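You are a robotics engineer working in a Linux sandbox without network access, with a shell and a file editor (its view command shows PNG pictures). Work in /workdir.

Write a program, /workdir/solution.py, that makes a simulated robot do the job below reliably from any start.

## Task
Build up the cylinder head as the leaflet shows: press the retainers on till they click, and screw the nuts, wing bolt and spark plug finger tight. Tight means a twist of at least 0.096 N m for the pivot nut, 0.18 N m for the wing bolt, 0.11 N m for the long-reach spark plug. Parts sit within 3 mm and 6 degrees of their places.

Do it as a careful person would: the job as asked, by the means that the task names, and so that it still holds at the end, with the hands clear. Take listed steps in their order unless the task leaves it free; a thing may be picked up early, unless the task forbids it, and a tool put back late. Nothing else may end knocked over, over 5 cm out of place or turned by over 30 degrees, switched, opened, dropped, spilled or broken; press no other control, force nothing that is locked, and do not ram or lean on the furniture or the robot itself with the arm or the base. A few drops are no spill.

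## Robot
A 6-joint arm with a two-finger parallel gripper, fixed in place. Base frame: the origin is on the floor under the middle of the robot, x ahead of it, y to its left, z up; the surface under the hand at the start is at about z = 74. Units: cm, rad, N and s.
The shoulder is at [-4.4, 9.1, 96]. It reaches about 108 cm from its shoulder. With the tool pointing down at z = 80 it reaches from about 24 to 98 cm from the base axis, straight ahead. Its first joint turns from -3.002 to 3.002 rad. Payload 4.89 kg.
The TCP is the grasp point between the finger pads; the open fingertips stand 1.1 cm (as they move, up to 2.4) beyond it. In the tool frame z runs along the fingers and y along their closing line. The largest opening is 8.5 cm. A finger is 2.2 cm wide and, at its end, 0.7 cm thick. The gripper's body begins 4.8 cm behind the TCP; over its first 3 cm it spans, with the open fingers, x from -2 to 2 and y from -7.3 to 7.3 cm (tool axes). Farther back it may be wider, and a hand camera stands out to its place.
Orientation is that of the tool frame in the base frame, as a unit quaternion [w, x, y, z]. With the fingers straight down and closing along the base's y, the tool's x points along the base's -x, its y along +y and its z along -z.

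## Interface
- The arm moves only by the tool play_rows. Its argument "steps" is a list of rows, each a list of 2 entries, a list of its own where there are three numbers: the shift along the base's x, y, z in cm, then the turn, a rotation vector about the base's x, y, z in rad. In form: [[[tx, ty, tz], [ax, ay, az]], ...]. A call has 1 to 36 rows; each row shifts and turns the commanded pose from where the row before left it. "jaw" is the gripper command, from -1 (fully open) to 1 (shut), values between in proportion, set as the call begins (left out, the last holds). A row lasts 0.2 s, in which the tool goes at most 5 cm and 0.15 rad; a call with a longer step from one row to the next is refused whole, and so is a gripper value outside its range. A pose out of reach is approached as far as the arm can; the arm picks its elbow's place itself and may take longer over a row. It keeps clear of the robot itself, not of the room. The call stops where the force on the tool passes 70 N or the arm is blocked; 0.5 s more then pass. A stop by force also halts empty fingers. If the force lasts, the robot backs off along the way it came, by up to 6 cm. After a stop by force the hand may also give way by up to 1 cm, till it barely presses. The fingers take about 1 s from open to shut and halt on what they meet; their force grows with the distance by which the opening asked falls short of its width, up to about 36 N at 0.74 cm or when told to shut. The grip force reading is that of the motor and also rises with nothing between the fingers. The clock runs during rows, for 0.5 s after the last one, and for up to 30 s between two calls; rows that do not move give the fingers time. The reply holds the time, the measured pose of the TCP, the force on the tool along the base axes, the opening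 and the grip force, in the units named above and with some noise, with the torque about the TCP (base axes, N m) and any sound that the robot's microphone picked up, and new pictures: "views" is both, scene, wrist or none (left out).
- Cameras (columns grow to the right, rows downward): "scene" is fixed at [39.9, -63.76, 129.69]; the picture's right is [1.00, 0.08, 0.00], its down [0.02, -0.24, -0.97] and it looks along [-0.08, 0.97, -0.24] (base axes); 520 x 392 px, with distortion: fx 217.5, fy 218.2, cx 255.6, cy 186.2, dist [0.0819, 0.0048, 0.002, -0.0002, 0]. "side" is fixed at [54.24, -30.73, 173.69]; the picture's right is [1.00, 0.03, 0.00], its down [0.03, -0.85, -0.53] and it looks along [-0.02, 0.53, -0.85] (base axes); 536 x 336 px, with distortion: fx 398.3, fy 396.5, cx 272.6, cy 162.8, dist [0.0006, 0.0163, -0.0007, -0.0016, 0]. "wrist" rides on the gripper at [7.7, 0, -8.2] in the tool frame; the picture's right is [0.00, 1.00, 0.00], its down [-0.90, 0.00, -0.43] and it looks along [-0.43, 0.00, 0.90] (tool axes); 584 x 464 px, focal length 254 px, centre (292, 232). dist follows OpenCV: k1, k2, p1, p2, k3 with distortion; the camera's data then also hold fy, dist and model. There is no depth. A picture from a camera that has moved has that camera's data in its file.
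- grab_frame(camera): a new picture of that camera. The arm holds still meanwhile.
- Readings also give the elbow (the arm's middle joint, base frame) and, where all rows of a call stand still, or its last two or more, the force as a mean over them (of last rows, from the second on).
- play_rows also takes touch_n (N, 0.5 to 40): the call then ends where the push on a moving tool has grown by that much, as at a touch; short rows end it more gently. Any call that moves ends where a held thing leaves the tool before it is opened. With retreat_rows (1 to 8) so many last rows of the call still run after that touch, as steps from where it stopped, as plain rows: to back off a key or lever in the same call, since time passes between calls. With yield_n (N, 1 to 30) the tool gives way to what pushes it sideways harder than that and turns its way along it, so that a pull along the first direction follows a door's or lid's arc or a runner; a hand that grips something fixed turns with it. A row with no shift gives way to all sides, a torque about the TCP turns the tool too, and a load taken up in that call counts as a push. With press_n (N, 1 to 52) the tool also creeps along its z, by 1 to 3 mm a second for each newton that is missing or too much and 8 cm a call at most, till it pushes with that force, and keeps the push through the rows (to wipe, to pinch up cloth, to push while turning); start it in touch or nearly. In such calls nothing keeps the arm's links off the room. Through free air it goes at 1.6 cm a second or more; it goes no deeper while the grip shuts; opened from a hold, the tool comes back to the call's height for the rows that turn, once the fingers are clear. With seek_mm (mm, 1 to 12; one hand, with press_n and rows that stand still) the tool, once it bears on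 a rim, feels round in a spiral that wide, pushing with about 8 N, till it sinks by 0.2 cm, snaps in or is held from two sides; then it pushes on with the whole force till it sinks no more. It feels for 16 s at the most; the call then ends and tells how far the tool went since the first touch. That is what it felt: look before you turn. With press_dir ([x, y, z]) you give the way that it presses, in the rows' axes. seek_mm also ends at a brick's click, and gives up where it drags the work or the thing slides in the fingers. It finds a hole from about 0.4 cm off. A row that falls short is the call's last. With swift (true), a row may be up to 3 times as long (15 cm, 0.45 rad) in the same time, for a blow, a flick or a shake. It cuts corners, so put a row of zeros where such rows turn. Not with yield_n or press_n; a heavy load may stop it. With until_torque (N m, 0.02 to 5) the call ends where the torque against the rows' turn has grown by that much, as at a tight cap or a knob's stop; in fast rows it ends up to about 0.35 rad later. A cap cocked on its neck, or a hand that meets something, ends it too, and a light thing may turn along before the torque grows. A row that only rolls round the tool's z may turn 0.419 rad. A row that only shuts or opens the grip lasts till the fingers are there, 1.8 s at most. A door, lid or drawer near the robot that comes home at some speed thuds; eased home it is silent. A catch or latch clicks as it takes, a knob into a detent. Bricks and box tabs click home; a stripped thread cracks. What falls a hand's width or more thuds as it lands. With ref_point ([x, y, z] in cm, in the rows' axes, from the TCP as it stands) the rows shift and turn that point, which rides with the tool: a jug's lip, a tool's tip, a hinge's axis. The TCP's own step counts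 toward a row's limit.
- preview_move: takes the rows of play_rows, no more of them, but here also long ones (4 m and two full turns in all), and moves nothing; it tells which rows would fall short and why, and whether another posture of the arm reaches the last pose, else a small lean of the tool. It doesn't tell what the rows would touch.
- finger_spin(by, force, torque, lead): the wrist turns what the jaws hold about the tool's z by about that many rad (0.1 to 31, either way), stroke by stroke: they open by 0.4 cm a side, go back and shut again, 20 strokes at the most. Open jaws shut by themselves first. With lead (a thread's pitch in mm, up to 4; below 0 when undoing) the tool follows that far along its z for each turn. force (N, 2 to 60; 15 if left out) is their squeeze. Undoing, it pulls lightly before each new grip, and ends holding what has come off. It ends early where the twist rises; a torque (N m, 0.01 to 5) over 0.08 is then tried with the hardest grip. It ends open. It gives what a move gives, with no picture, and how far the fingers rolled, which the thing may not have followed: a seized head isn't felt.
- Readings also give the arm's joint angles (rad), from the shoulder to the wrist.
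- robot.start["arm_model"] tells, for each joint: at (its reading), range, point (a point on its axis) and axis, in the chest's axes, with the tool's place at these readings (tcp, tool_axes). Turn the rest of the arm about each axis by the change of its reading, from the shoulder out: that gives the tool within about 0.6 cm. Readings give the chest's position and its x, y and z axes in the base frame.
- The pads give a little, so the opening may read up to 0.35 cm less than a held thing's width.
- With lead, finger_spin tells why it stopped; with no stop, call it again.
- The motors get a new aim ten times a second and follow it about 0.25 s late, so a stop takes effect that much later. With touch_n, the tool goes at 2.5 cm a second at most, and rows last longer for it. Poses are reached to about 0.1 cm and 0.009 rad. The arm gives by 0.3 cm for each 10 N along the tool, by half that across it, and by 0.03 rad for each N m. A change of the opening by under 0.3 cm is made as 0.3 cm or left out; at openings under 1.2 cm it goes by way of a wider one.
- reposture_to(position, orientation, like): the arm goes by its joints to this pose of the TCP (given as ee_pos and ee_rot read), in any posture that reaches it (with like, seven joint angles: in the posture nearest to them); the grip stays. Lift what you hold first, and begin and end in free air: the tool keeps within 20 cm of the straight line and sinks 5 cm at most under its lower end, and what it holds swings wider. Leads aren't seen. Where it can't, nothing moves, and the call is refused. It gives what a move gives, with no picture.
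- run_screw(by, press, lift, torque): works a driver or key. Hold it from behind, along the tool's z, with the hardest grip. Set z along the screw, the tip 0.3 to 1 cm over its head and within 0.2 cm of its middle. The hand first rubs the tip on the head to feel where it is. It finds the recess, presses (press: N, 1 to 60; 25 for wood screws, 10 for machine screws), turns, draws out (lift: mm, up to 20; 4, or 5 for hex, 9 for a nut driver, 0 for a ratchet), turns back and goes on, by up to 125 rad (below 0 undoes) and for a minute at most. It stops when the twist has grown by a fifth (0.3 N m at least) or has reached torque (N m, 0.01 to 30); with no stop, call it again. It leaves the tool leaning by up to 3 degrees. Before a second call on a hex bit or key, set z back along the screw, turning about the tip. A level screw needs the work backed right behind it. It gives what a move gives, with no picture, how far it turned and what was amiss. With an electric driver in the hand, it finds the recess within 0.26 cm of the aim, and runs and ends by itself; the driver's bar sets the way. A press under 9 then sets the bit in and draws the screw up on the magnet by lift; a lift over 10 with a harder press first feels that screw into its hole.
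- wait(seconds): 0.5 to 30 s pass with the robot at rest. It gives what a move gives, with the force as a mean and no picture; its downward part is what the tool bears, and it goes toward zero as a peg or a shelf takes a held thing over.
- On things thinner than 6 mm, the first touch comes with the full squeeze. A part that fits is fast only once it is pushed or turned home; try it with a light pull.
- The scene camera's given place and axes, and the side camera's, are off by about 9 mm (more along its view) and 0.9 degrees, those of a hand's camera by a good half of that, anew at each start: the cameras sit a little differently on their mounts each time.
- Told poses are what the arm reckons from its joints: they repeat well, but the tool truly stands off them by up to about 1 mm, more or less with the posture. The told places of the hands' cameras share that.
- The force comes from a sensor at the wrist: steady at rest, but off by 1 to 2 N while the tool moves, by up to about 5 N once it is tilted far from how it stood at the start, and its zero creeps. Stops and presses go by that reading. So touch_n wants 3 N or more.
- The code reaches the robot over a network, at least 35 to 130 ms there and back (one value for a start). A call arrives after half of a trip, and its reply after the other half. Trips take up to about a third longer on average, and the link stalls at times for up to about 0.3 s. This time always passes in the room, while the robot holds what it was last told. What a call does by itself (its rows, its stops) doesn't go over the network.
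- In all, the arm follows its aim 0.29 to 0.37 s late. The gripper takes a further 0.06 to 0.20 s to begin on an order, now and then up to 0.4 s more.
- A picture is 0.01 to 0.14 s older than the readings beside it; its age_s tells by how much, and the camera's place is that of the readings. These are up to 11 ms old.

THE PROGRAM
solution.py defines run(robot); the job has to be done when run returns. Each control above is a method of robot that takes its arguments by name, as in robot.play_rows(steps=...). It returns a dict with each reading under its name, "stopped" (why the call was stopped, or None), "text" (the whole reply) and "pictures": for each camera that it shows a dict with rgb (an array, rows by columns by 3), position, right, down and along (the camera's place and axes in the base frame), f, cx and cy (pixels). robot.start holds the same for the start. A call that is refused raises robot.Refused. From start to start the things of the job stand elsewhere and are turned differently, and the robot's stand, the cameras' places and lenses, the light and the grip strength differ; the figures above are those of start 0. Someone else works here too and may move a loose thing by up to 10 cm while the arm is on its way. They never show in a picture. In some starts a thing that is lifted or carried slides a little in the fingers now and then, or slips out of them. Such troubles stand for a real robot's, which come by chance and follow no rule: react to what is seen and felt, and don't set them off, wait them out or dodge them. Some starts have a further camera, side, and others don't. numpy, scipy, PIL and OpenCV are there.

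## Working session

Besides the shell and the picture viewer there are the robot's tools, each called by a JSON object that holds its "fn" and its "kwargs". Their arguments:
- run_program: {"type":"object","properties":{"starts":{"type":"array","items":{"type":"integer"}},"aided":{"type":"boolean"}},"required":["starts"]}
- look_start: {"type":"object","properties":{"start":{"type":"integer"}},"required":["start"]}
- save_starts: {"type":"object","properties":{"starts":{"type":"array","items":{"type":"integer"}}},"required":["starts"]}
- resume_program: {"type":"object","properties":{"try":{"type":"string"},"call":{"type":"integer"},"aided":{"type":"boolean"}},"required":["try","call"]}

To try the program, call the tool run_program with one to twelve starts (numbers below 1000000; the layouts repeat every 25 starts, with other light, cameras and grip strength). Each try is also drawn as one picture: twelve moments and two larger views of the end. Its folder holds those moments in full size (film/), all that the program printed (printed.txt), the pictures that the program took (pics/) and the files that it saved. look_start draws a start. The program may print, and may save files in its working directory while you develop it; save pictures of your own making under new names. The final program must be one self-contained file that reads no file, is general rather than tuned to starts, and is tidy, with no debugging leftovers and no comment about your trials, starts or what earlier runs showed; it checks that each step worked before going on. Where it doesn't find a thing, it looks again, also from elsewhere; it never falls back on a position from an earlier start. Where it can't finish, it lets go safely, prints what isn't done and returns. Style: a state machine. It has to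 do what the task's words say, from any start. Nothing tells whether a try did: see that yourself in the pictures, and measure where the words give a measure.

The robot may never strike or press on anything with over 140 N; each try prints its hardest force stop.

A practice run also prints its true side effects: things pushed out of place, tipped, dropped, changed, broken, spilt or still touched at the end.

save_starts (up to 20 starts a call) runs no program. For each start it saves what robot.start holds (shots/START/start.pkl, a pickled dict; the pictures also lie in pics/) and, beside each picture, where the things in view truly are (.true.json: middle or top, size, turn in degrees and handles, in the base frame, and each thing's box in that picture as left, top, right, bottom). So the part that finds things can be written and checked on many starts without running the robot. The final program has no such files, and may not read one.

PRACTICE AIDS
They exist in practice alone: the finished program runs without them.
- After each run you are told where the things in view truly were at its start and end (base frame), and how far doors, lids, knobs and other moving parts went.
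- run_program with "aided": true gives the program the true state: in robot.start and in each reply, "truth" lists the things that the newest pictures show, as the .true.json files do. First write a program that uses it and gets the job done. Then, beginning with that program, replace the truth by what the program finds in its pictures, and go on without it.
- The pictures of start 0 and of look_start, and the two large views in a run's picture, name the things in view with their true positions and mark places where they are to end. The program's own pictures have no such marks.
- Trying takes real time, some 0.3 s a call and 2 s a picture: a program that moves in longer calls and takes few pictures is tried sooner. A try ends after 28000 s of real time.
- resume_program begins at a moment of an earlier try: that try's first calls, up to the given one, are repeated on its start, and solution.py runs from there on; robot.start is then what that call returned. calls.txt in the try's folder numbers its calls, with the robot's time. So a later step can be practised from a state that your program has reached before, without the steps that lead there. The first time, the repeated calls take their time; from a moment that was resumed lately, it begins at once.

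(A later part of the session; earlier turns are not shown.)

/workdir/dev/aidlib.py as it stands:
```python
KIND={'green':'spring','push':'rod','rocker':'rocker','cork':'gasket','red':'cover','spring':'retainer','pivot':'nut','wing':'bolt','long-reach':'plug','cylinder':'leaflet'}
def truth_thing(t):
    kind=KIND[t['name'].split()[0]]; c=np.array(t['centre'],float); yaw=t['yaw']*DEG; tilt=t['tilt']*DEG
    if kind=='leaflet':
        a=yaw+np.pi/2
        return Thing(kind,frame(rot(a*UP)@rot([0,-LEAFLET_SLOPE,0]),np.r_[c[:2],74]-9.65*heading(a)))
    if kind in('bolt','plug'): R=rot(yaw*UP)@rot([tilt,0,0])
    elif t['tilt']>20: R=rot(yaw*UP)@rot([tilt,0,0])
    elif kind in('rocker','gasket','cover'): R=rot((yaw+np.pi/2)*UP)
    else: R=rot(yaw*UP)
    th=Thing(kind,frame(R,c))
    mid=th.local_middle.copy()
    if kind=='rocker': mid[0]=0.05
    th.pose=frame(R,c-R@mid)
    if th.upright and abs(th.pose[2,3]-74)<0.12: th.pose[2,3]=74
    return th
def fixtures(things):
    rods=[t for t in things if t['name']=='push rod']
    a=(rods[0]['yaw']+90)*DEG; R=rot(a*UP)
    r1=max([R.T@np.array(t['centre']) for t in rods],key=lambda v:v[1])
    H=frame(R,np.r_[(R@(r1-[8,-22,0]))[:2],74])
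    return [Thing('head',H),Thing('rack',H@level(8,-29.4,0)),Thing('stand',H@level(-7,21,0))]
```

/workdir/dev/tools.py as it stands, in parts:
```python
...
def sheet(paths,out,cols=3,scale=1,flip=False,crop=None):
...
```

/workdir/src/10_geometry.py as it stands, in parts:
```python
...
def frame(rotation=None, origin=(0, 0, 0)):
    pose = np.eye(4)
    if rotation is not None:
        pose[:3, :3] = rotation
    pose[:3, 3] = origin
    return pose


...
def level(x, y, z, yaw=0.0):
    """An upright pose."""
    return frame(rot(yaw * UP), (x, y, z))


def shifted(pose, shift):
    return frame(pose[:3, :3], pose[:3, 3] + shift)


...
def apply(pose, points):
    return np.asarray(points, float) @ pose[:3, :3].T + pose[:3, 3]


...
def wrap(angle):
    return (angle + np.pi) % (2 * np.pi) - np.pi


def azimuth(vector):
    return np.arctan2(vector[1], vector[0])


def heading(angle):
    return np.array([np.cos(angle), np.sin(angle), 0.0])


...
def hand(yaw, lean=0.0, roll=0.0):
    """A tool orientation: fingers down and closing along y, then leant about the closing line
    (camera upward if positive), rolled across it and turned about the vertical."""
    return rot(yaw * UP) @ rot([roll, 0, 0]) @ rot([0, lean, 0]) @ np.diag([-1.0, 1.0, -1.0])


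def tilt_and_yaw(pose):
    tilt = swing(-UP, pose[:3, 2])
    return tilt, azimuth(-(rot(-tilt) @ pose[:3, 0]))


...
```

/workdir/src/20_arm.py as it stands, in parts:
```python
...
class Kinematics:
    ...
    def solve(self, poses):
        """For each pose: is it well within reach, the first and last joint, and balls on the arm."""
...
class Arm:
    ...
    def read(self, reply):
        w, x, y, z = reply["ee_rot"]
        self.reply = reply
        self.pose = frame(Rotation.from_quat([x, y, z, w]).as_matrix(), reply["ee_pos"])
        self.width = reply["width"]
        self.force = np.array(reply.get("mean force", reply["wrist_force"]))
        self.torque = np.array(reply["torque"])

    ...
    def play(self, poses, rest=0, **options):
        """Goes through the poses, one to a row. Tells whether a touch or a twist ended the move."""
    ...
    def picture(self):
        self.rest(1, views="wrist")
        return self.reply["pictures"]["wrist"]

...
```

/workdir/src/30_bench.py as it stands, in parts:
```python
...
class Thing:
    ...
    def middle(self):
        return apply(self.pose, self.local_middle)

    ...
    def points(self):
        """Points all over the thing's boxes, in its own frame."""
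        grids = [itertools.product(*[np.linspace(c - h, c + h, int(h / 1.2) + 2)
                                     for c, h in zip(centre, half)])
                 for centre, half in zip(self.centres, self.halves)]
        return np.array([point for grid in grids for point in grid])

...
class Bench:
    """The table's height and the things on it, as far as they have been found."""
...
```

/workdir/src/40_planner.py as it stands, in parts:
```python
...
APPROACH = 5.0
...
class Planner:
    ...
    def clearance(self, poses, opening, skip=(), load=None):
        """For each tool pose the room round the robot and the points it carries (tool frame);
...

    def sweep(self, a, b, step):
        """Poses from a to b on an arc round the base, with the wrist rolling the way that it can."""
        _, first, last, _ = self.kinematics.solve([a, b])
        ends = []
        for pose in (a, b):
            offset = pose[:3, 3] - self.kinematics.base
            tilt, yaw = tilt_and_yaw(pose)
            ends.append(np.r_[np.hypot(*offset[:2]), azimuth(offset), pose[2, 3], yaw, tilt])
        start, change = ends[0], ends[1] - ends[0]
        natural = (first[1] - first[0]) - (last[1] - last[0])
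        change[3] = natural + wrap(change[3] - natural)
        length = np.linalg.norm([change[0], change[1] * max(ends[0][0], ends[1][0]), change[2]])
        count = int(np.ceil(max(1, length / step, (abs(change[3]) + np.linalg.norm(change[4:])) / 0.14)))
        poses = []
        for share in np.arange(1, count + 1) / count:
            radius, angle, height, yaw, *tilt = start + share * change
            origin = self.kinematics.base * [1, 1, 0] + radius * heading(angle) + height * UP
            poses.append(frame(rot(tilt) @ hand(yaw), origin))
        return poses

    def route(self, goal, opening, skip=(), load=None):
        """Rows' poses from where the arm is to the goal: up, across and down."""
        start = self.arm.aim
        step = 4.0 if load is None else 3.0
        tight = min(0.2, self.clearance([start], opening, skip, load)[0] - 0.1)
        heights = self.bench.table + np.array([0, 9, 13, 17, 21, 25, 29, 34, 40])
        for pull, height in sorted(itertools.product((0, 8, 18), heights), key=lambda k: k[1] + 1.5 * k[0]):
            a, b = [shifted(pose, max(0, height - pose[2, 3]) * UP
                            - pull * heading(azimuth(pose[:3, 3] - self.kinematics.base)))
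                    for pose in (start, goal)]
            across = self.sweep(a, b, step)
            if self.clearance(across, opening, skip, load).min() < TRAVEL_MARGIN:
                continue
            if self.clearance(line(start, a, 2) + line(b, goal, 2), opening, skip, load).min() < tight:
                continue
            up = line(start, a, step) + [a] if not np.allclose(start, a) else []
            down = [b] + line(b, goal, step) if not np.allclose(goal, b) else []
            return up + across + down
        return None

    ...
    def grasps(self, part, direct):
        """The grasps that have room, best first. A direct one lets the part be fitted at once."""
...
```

View /tmp/a.png

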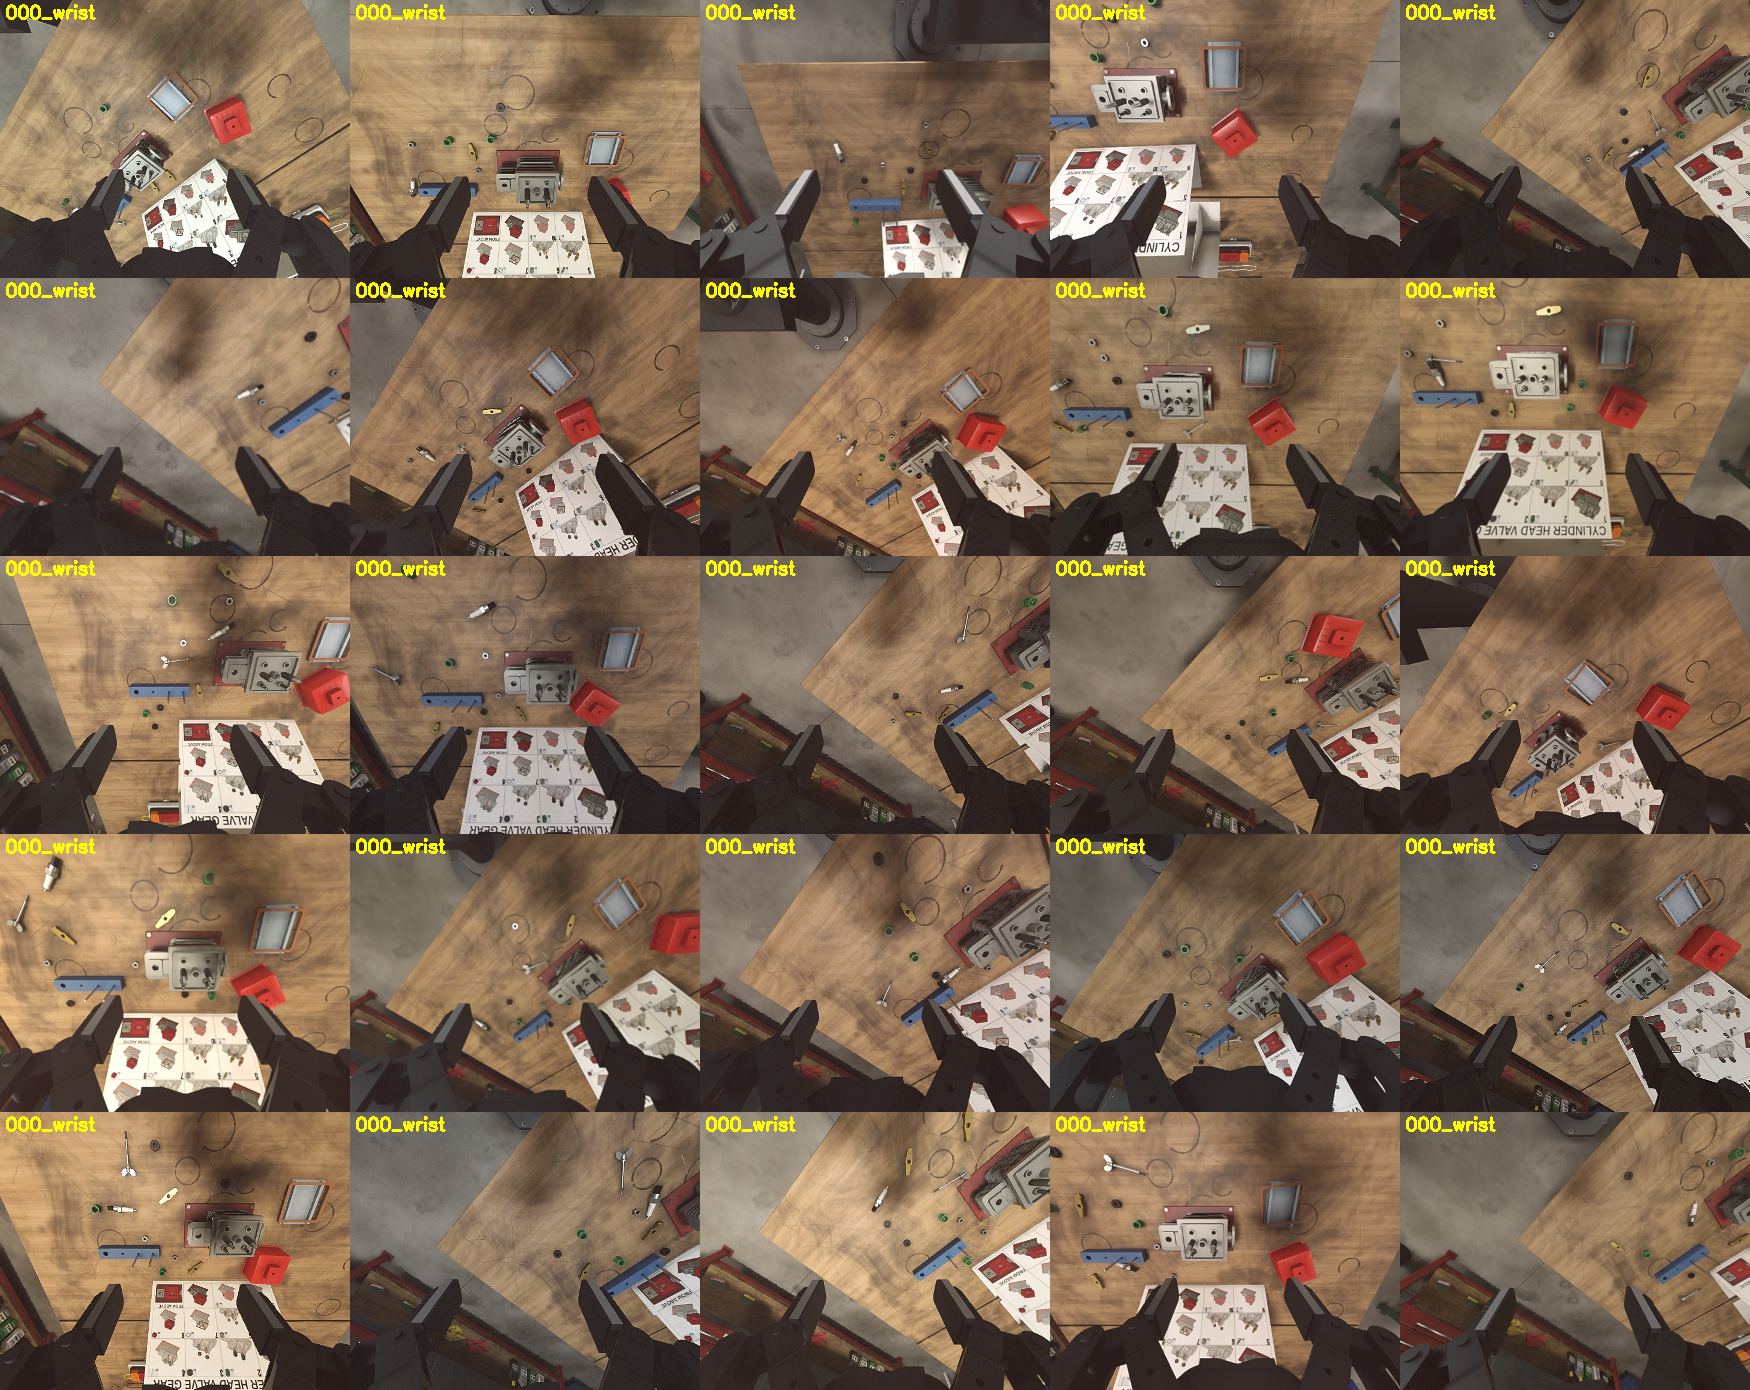

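```bash
cd /workdir; python - <<'E'
s=open('src/40_planner.py').read()
a=s.index('    def sweep(self'); b=s.index('    def route(self')
s=s[:a]+'''    def sweep(self, a, b, step):
        """Poses on the straight line from a to b, with the wrist rolling the way that it can."""
        _, first, last, _ = self.kinematics.solve([a, b])
        (tilt_a, yaw_a), (tilt_b, yaw_b) = tilt_and_yaw(a), tilt_and_yaw(b)
        natural = (first[1] - first[0]) - (last[1] - last[0])
        turn = natural + wrap(yaw_b - yaw_a - natural)
        shift, tilt = b[:3, 3] - a[:3, 3], tilt_b - tilt_a
        count = int(np.ceil(max(1, np.linalg.norm(shift) / step, (abs(turn) + np.linalg.norm(tilt)) / 0.14)))
        return [frame(rot(tilt_a + share * tilt) @ hand(yaw_a + share * turn), a[:3, 3] + share * shift)
                for share in np.arange(1, count + 1) / count]

'''+s[b:]
open('src/40_planner.py','w').write(s)
E
cat > dev/collect.py <<'E'
import pickle,time
def run(robot):
    arm=Arm(robot); bench=Bench(74.0); P=Planner(arm,bench); D=[]; T={}
    def keep(tag,r):
        for t in r.get('truth',[]):
            for k in [k for k in T if k[0]==t['name'] and np.linalg.norm(np.array(k[1])-t['centre'])<1.5]: del T[k]
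            T[(t['name'],tuple(t['centre']))]=t
        D.append(dict(tag=tag,pic=r['pictures']['wrist'],truth=r.get('truth',[]),pose=arm.pose.copy(),width=arm.width))
    keep('start',robot.start)
    def view(tag,pose,opening=8.5,skip=()):
        path=P.route(pose,opening,skip)
        if path is None: print('no route',tag); return
        arm.aim=arm.pose
        arm.play(path,rest=2,jaw=1-2*opening/8.5)
        arm.picture(); keep(tag,arm.reply)
    az0=azimuth(arm.pose[:3,3]); z=max(arm.pose[2,3],112)
    t0=time.time()
    side=-np.sign(az0)
    view('over',frame(hand(az0),55*heading(az0)+z*UP))
    view('over',frame(hand(az0+side*60*DEG),70*heading(az0+side*10*DEG)+z*UP))
    L=list(T.values())
    if sum(t['name']=='push rod' for t in L)<2:
        keep('both',robot.play_rows(steps=[STILL],views='both')); L=list(T.values())
    fx=fixtures(L); H=fx[0].pose; az1=azimuth(H[:3,3])
    if abs(az1-az0)>25*DEG:
        a=np.round(az1/(30*DEG))*30*DEG
        view('over',frame(hand(a),55*heading(a)+z*UP))
        view('over',frame(hand(a+side*60*DEG),70*heading(a+side*10*DEG)+z*UP))
    yaw=azimuth(H[:3,0])
    lf=Thing('leaflet',H@level(20.2,-2,0)@frame(rot([0,-LEAFLET_SLOPE,0])))
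    bench.things=fx+[lf]
    spots=[(x,y,0) for x,ys in ((-25,(15,-15,-40)),(-5,(-40,-15,15)),(12,(15,-15,-40))) for y in ys]
    spots+=[(10,-50,90),(10,-28,90),(10,-8,90),(10,18,-90),(-15,18,-90),(-15,-8,-90),(-15,-28,-90),(-15,-48,90)]
    for x,y,w in spots:
        R=hand(yaw+w*DEG); cam=apply(H,(x,y,30)); p=cam-R@np.array([7.7,0,-8.2])
        for pull in range(0,30,2):
            pose=frame(R,p-pull*heading(azimuth(p)))
            if P.clearance([pose],8.5)[0]>2.5: view('survey',pose); break
        else: print('no spot',x,y,w)
    top=apply(H,(0,0,20.5)); last=P.kinematics.solve([frame(hand(yaw),top)])[2][0]
    for k in (-135,-45,45,135): view('head',frame(hand(yaw+last-k*DEG),top))
    parts=[truth_thing(t) for t in T.values() if not t['name'].startswith('cyl')]
    bench.things=[fx[0],fx[1],lf]+parts
    for p in sorted(parts,key=lambda p:azimuth(p.middle)):
        g=P.grasps(p,True) or P.grasps(p,False)
        if not g: print('no grasp',p.kind); continue
        g=g[0]
        view('pre '+p.kind,shifted(g.pose,APPROACH*UP),g.opening)
        D[-1]['target']=p.middle
    pickle.dump(dict(D=D,H=H,start={k:v for k,v in robot.start.items() if k not in('pictures',)}),open('data.pkl','wb'))
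    print('done',len(D),arm.reply['t'])
E
cat src/[1-4]*.py dev/aidlib.py dev/collect.py > solution.py
```

```text
(no output)
```

{"fn": "run_program", "kwargs": {"starts": [100,101], "aided": true}}

```text
start 100: the program crashed; ended at 87 s after 46 calls; force stops 0; side effects: none; picture: runs/027_start100/film.png
truly, at the start (base frame, cm): green valve spring middle [75.7, 4.5, 75.2], turned 123.0 degrees; push rod middle [75.0, 29.7, 79.2], turned -45.0 degrees; rocker arm middle [62.8, 48.8, 74.7], turned -51.0 degrees; green valve spring middle [35.9, 28.8, 75.2], turned -144.0 degrees; push rod middle [78.1, 26.5, 79.2], turned -45.0 degrees; rocker arm middle [68.6, 42.4, 74.7], turned 113.0 degrees; cork cover gasket middle [33.3, 50.0, 75.5], turned -46.0 degrees; red rocker cover middle [39.6, 67.1, 78.0], turned 28.0 degrees; spring retainer middle [66.8, 20.0, 74.5], turned -3.0 degrees; pivot nut middle [68.6, 26.3, 74.6], turned 177.0 degrees; spring retainer middle [65.8, 30.2, 74.5], turned -15.0 degrees; pivot nut middle [72.4, 22.2, 74.6], turned -101.0 degrees; wing bolt middle [90.0, 22.8, 74.7], turned 177.0 degrees; long-reach spark plug middle [81.7, 6.2, 75.0], turned -138.0 degrees
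truly, at the end (base frame, cm): green valve spring middle [75.7, 4.5, 75.2], turned 123.0 degrees; push rod middle [75.0, 29.7, 79.2], turned -45.0 degrees; rocker arm middle [62.8, 48.8, 74.7], turned -51.0 degrees; green valve spring middle [35.9, 28.8, 75.2], turned -144.0 degrees; push rod middle [78.1, 26.5, 79.2], turned -45.0 degrees; rocker arm middle [68.6, 42.4, 74.7], turned 113.0 degrees; cork cover gasket middle [33.3, 50.0, 75.5], turned -46.0 degrees; red rocker cover middle [39.6, 67.1, 78.0], turned 28.0 degrees; spring retainer middle [66.8, 20.0, 74.5], turned -3.0 degrees; pivot nut middle [68.6, 26.3, 74.6], turned 177.0 degrees; spring retainer middle [65.8, 30.2, 74.5], turned -15.0 degrees; pivot nut middle [72.4, 22.2, 74.6], turned -101.0 degrees; wing bolt middle [90.0, 22.8, 74.7], turned 177.0 degrees; long-reach spark plug middle [81.7, 6.2, 75.0], turned -138.0 degrees; cylinder head leaflet middle [76.7, 57.1, 87.3], turned -45.0 degrees
Traceback (most recent call last):
  File "solution.py", line 575, in run
    parts=[truth_thing(t) for t in T.values() if not t['name'].startswith('cyl')]
           ~~~~~~~~~~~^^^
  File "solution.py", line 514, in truth_thing
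    kind=KIND[t['name'].split()[0]]; c=np.array(t['centre'],float); yaw=t['yaw']*DEG; tilt=t['tilt']*DEG
         ~~~~^^^^^^^^^^^^^^^^^^^^^^
KeyError: 'light'

start 101: the program crashed; ended at 99 s after 50 calls; force stops 0; side effects: none; picture: runs/027_start101/film.png
truly, at the start (base frame, cm): green valve spring middle [59.6, -33.2, 75.2], turned -158.0 degrees; push rod middle [79.0, -42.0, 79.2], turned -90.0 degrees; rocker arm middle [64.6, -39.5, 74.7], turned 96.0 degrees; green valve spring middle [60.5, -45.9, 75.2], turned 30.0 degrees; push rod middle [79.0, -46.5, 79.2], turned -90.0 degrees; rocker arm middle [86.0, -55.4, 74.7], turned 4.0 degrees; cork cover gasket middle [64.0, 1.0, 75.5], turned -90.0 degrees; red rocker cover middle [81.7, 6.2, 78.0], turned 118.0 degrees; spring retainer middle [50.5, -29.9, 74.5], turned -67.0 degrees; pivot nut middle [62.0, -57.7, 74.6], turned 73.0 degrees; spring retainer middle [87.3, -45.1, 74.5], turned 55.0 degrees; pivot nut middle [71.6, -38.6, 74.6], turned 125.0 degrees; wing bolt middle [79.8, -23.0, 74.7], turned -6.0 degrees; long-reach spark plug middle [78.6, -62.1, 75.0], turned -106.0 degrees
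truly, at the end (base frame, cm): green valve spring middle [59.6, -33.2, 75.2], turned -158.0 degrees; push rod middle [79.0, -42.0, 79.2], turned -90.0 degrees; rocker arm middle [64.6, -39.5, 74.7], turned 96.0 degrees; green valve spring middle [60.5, -45.9, 75.2], turned 30.0 degrees; push rod middle [79.0, -46.5, 79.2], turned -90.0 degrees; rocker arm middle [86.0, -55.4, 74.7], turned 4.0 degrees; cork cover gasket middle [64.0, 1.0, 75.5], turned -90.0 degrees; red rocker cover middle [81.7, 6.2, 78.0], turned 118.0 degrees; spring retainer middle [50.5, -29.9, 74.5], turned -67.0 degrees; pivot nut middle [62.0, -57.7, 74.6], turned 73.0 degrees; spring retainer middle [87.3, -45.1, 74.5], turned 55.0 degrees; pivot nut middle [71.6, -38.6, 74.6], turned 125.0 degrees; wing bolt middle [79.8, -23.0, 74.7], turned -6.0 degrees; long-reach spark plug middle [78.6, -62.1, 75.0], turned -106.0 degrees; cylinder head leaflet middle [100.9, -22.0, 87.3], turned -90.0 degrees
Traceback (most recent call last):
  File "solution.py", line 575, in run
    parts=[truth_thing(t) for t in T.values() if not t['name'].startswith('cyl')]
           ~~~~~~~~~~~^^^
  File "solution.py", line 514, in truth_thing
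    kind=KIND[t['name'].split()[0]]; c=np.array(t['centre'],float); yaw=t['yaw']*DEG; tilt=t['tilt']*DEG
         ~~~~^^^^^^^^^^^^^^^^^^^^^^
KeyError: 'light'
```

```bash
ls /workdir/runs | tail -3
```

```text
026_start15
027_start100
027_start101
```

```bash
cd /workdir; ls runs/027_start100 runs/027_start100/pics | head -30; python - <<'E'
s=open('dev/collect.py').read()
s=s.replace("parts=[truth_thing(t) for t in T.values() if not t['name'].startswith('cyl')]","parts=[truth_thing(t) for t in T.values() if t['name'].split()[0] in KIND and not t['name'].startswith('cyl')]\n    print([t for t in T.values() if t['name'].split()[0] not in KIND])")
open('dev/collect.py','w').write(s)
E
cat src/[1-4]*.py dev/aidlib.py dev/collect.py > solution.py
```

```text
runs/027_start100:
calls.txt
film
film.png
pics
printed.txt
solution.py

runs/027_start100/pics:
000_scene.json
000_scene.png
000_side.json
000_side.png
000_wrist.json
000_wrist.png
002_wrist.json
002_wrist.png
005_wrist.json
005_wrist.png
007_wrist.json
007_wrist.png
010_wrist.json
010_wrist.png
013_wrist.json
013_wrist.png
015_wrist.json
015_wrist.png
018_wrist.json
018_wrist.png
020_wrist.json
```

{"fn": "run_program", "kwargs": {"starts": [100], "aided": true}}

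```text
start 100: the program ran to its end; ended at 156 s after 75 calls; force stops 0; side effects: none; picture: runs/028_start100/film.png
truly, at the start (base frame, cm): green valve spring middle [75.7, 4.5, 75.2], turned 123.0 degrees; push rod middle [75.0, 29.7, 79.2], turned -45.0 degrees; rocker arm middle [62.8, 48.8, 74.7], turned -51.0 degrees; green valve spring middle [35.9, 28.8, 75.2], turned -144.0 degrees; push rod middle [78.1, 26.5, 79.2], turned -45.0 degrees; rocker arm middle [68.6, 42.4, 74.7], turned 113.0 degrees; cork cover gasket middle [33.3, 50.0, 75.5], turned -46.0 degrees; red rocker cover middle [39.6, 67.1, 78.0], turned 28.0 degrees; spring retainer middle [66.8, 20.0, 74.5], turned -3.0 degrees; pivot nut middle [68.6, 26.3, 74.6], turned 177.0 degrees; spring retainer middle [65.8, 30.2, 74.5], turned -15.0 degrees; pivot nut middle [72.4, 22.2, 74.6], turned -101.0 degrees; wing bolt middle [90.0, 22.8, 74.7], turned 177.0 degrees; long-reach spark plug middle [81.7, 6.2, 75.0], turned -138.0 degrees
truly, at the end (base frame, cm): green valve spring middle [75.7, 4.5, 75.2], turned 123.0 degrees; push rod middle [75.0, 29.7, 79.2], turned -45.0 degrees; rocker arm middle [62.8, 48.8, 74.7], turned -51.0 degrees; green valve spring middle [35.9, 28.8, 75.2], turned -144.0 degrees; push rod middle [78.1, 26.5, 79.2], turned -45.0 degrees; rocker arm middle [68.6, 42.4, 74.7], turned 113.0 degrees; cork cover gasket middle [33.3, 50.0, 75.5], turned -46.0 degrees; red rocker cover middle [39.6, 67.1, 78.0], turned 28.0 degrees; spring retainer middle [66.8, 20.0, 74.5], turned -3.0 degrees; pivot nut middle [68.6, 26.3, 74.6], turned 177.0 degrees; spring retainer middle [65.8, 30.2, 74.5], turned -15.0 degrees; pivot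 nut middle [72.4, 22.2, 74.6], turned -101.0 degrees; wing bolt middle [90.0, 22.8, 74.7], turned 177.0 degrees; long-reach spark plug middle [81.7, 6.2, 75.0], turned -138.0 degrees; cylinder head leaflet middle [76.7, 57.1, 87.3], turned -45.0 degrees
[{'name': 'light bar chart', 'centre': [92.7, 75.8, 87.3], 'size': [42.0, 19.3, 26.5], 'yaw': 135.0, 'tilt': 0, 'foot_top_z': [74.0, 100.5]}]
done 38 155.7
```

```bash
cd /workdir; ls runs/028_start100; python - <<'E'
import sys; sys.path.insert(0,'/workdir/dev')
from tools import *
P=sorted(glob.glob('runs/028_start100/pics/*wrist.png'))
sheet(P[:20],'/tmp/a.png',5,0.65)
sheet(P[20:],'/tmp/b.png',5,0.65)
E
```

```text
calls.txt
data.pkl
film
film.png
pics
printed.txt
solution.py
```

View /tmp/a.png

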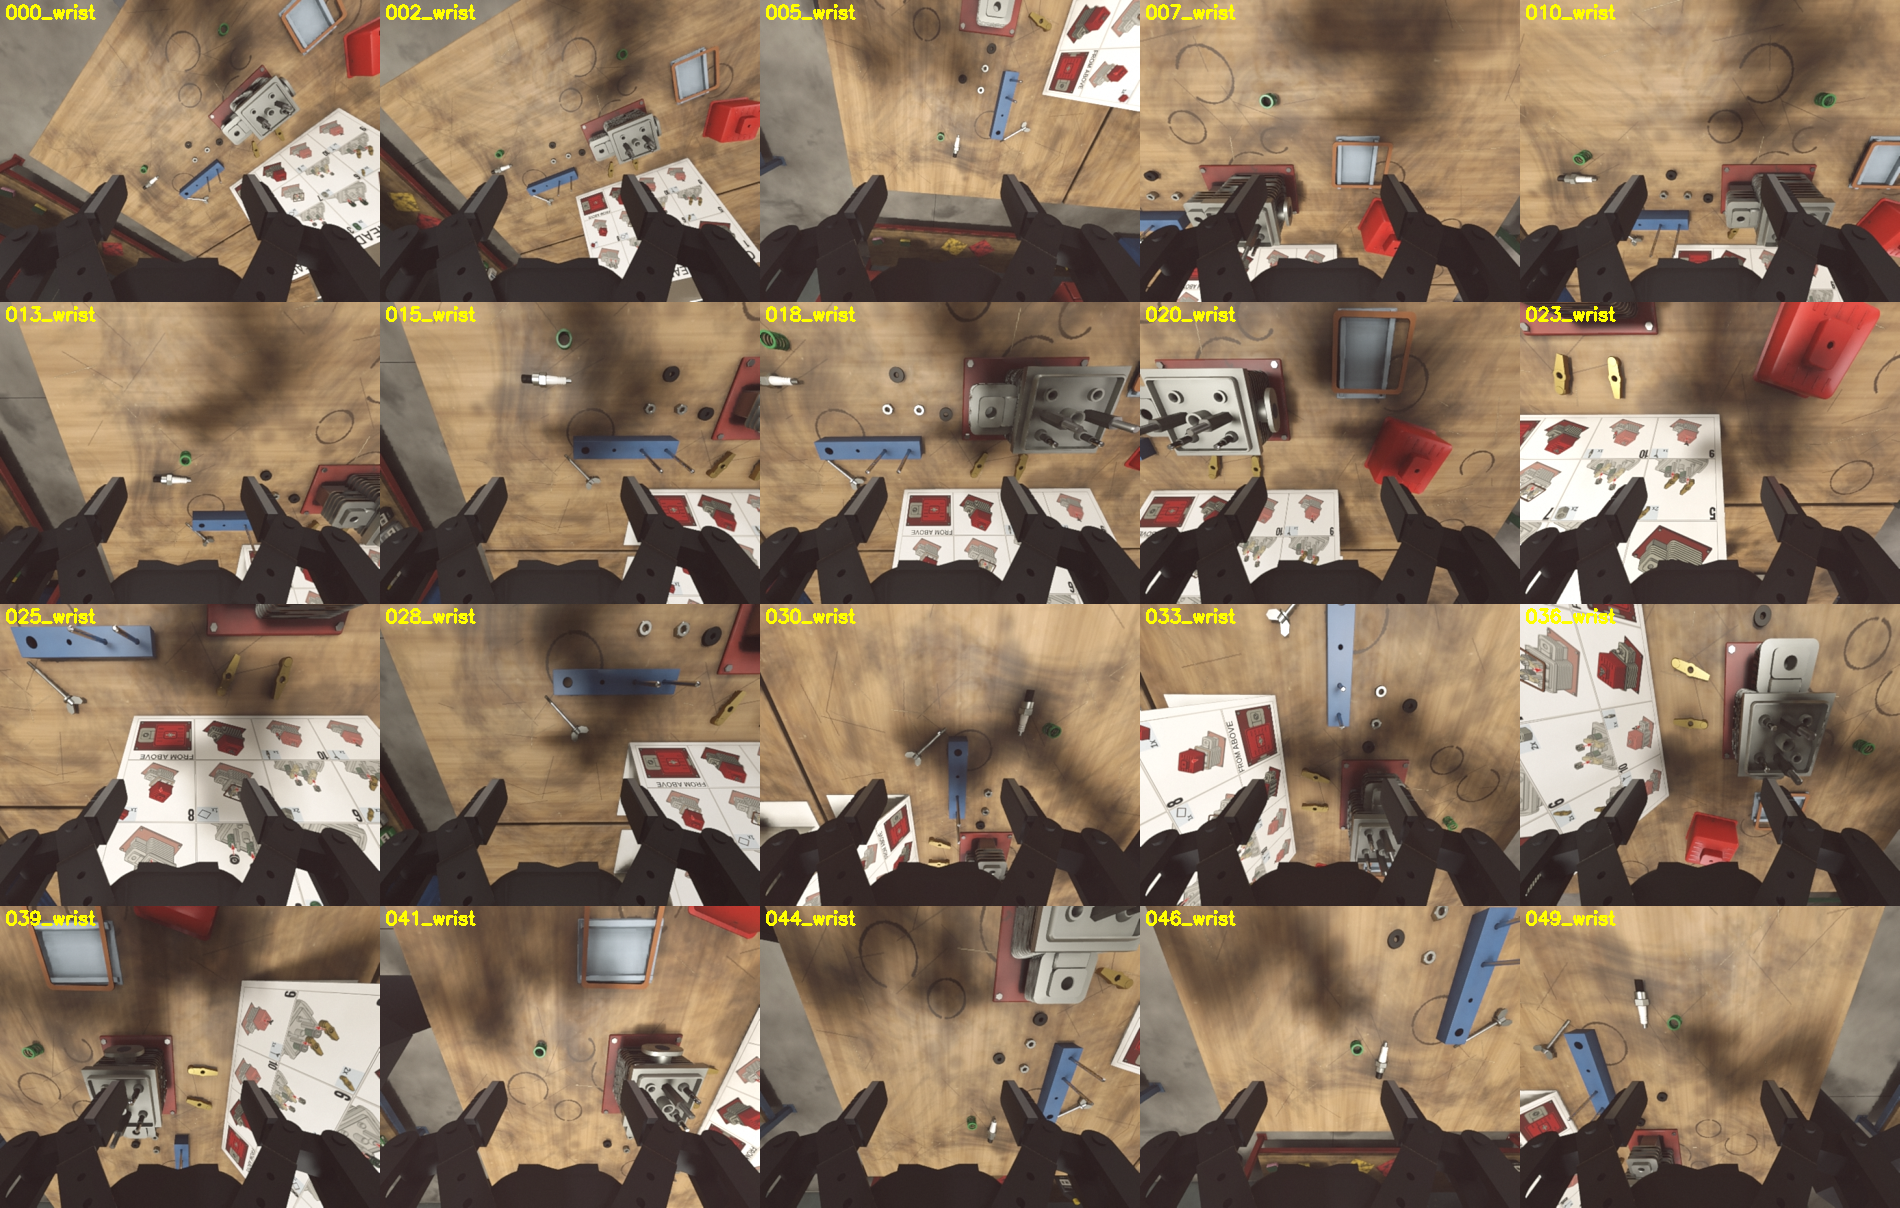

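View /tmp/b.png

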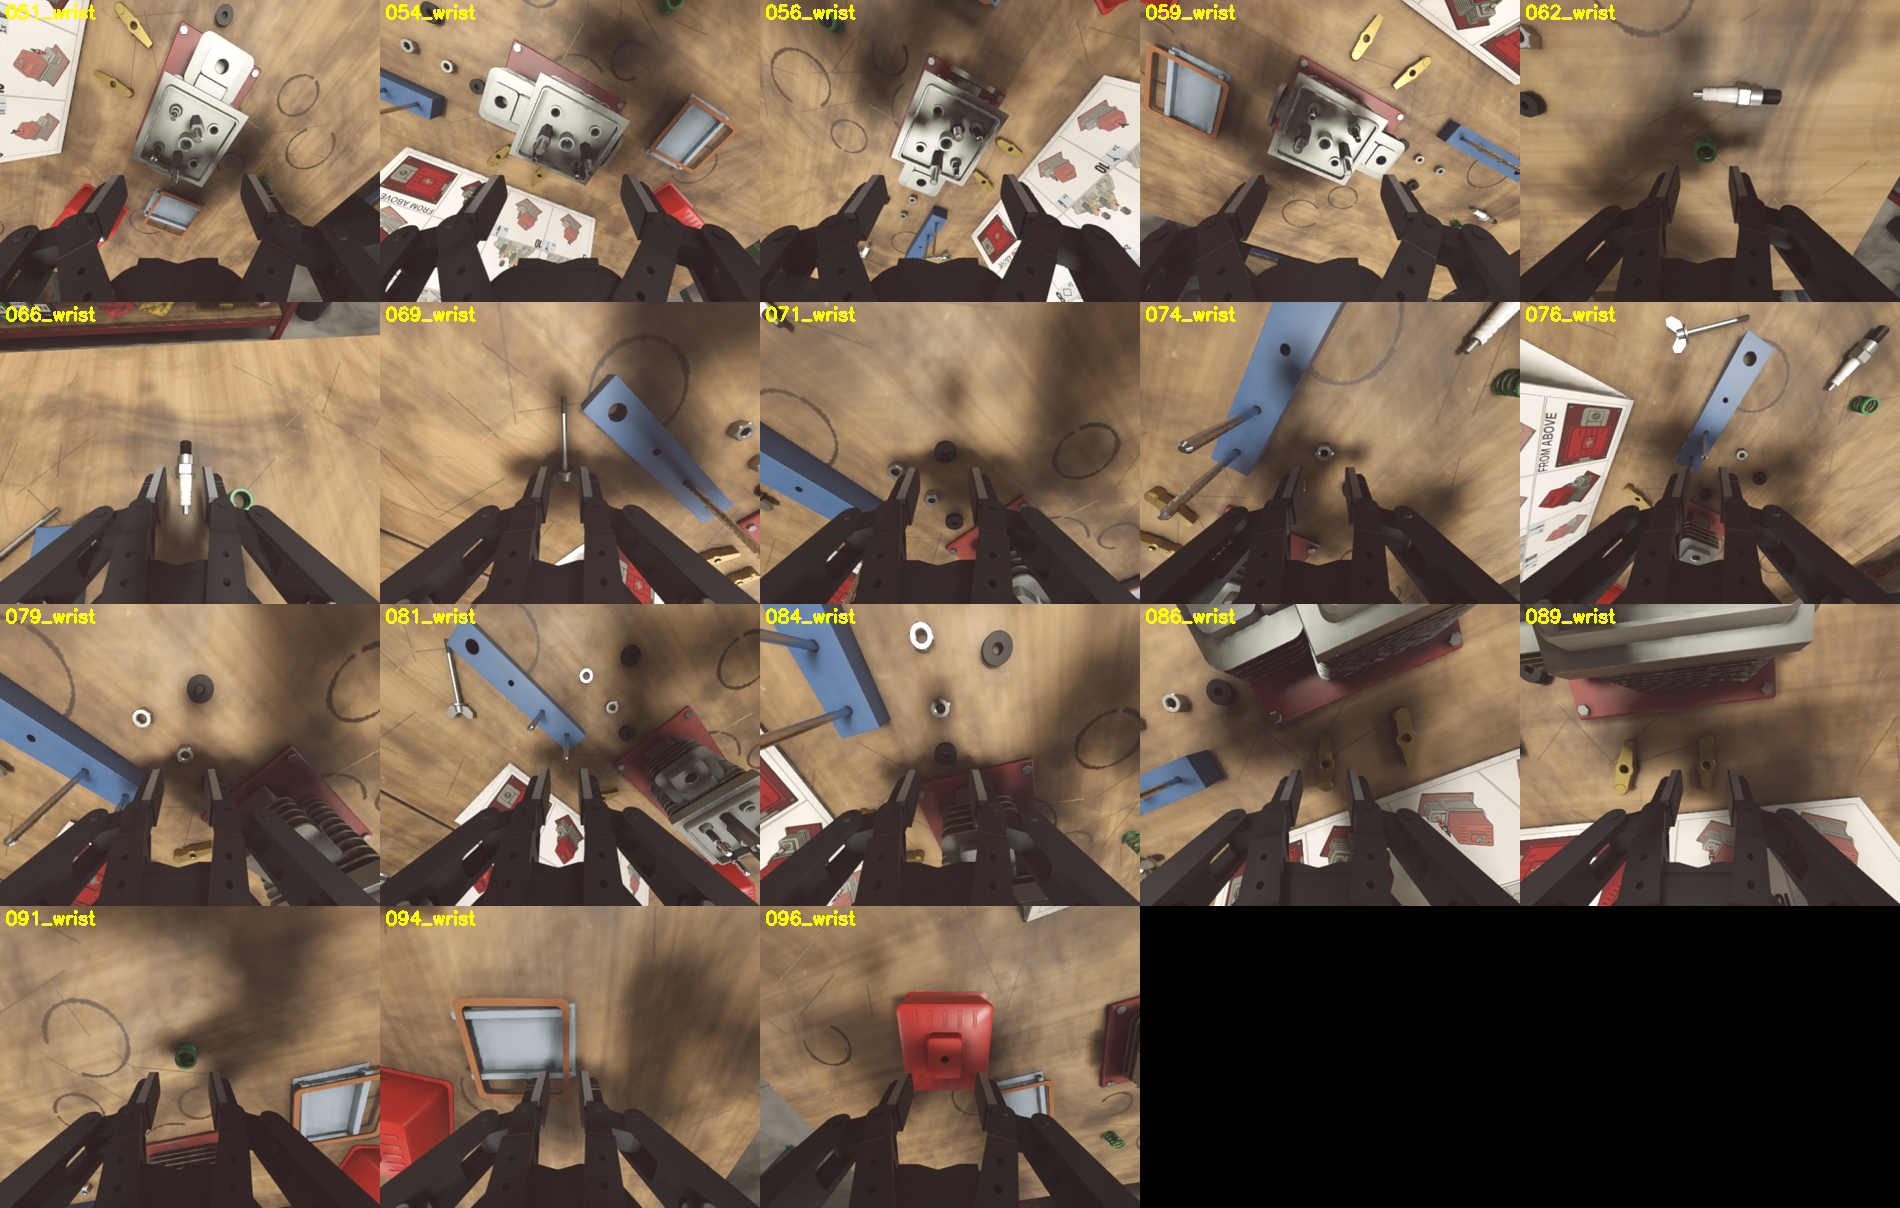

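```bash
cd /workdir; python - <<'E'
s=open('dev/collect.py').read()
s=s.replace("\n    print([t for t in T.values() if t['name'].split()[0] not in KIND])","")
s=s.replace("""        view('pre '+p.kind""","""        R=hand(tilt_and_yaw(g.pose)[1]); top=max(apply(p.pose,p.points())[:,2])
        for h in (15,17,19,22,26):
            pose=frame(R,np.r_[p.middle[:2],top+h]-R@np.array([7.7,0,-8.2]))
            if P.clearance([pose],g.opening)[0]<-50: pose=shifted(pose,-6*heading(azimuth(pose[:3,3])))
            if P.clearance([pose],g.opening)[0]>1.5: view('above '+p.kind,pose,g.opening); D[-1]['target']=p.middle; break
        view('pre '+p.kind""")
open('dev/collect.py','w').write(s)
E
cat src/[1-4]*.py dev/aidlib.py dev/collect.py > solution.py
```

```text
(no output)
```

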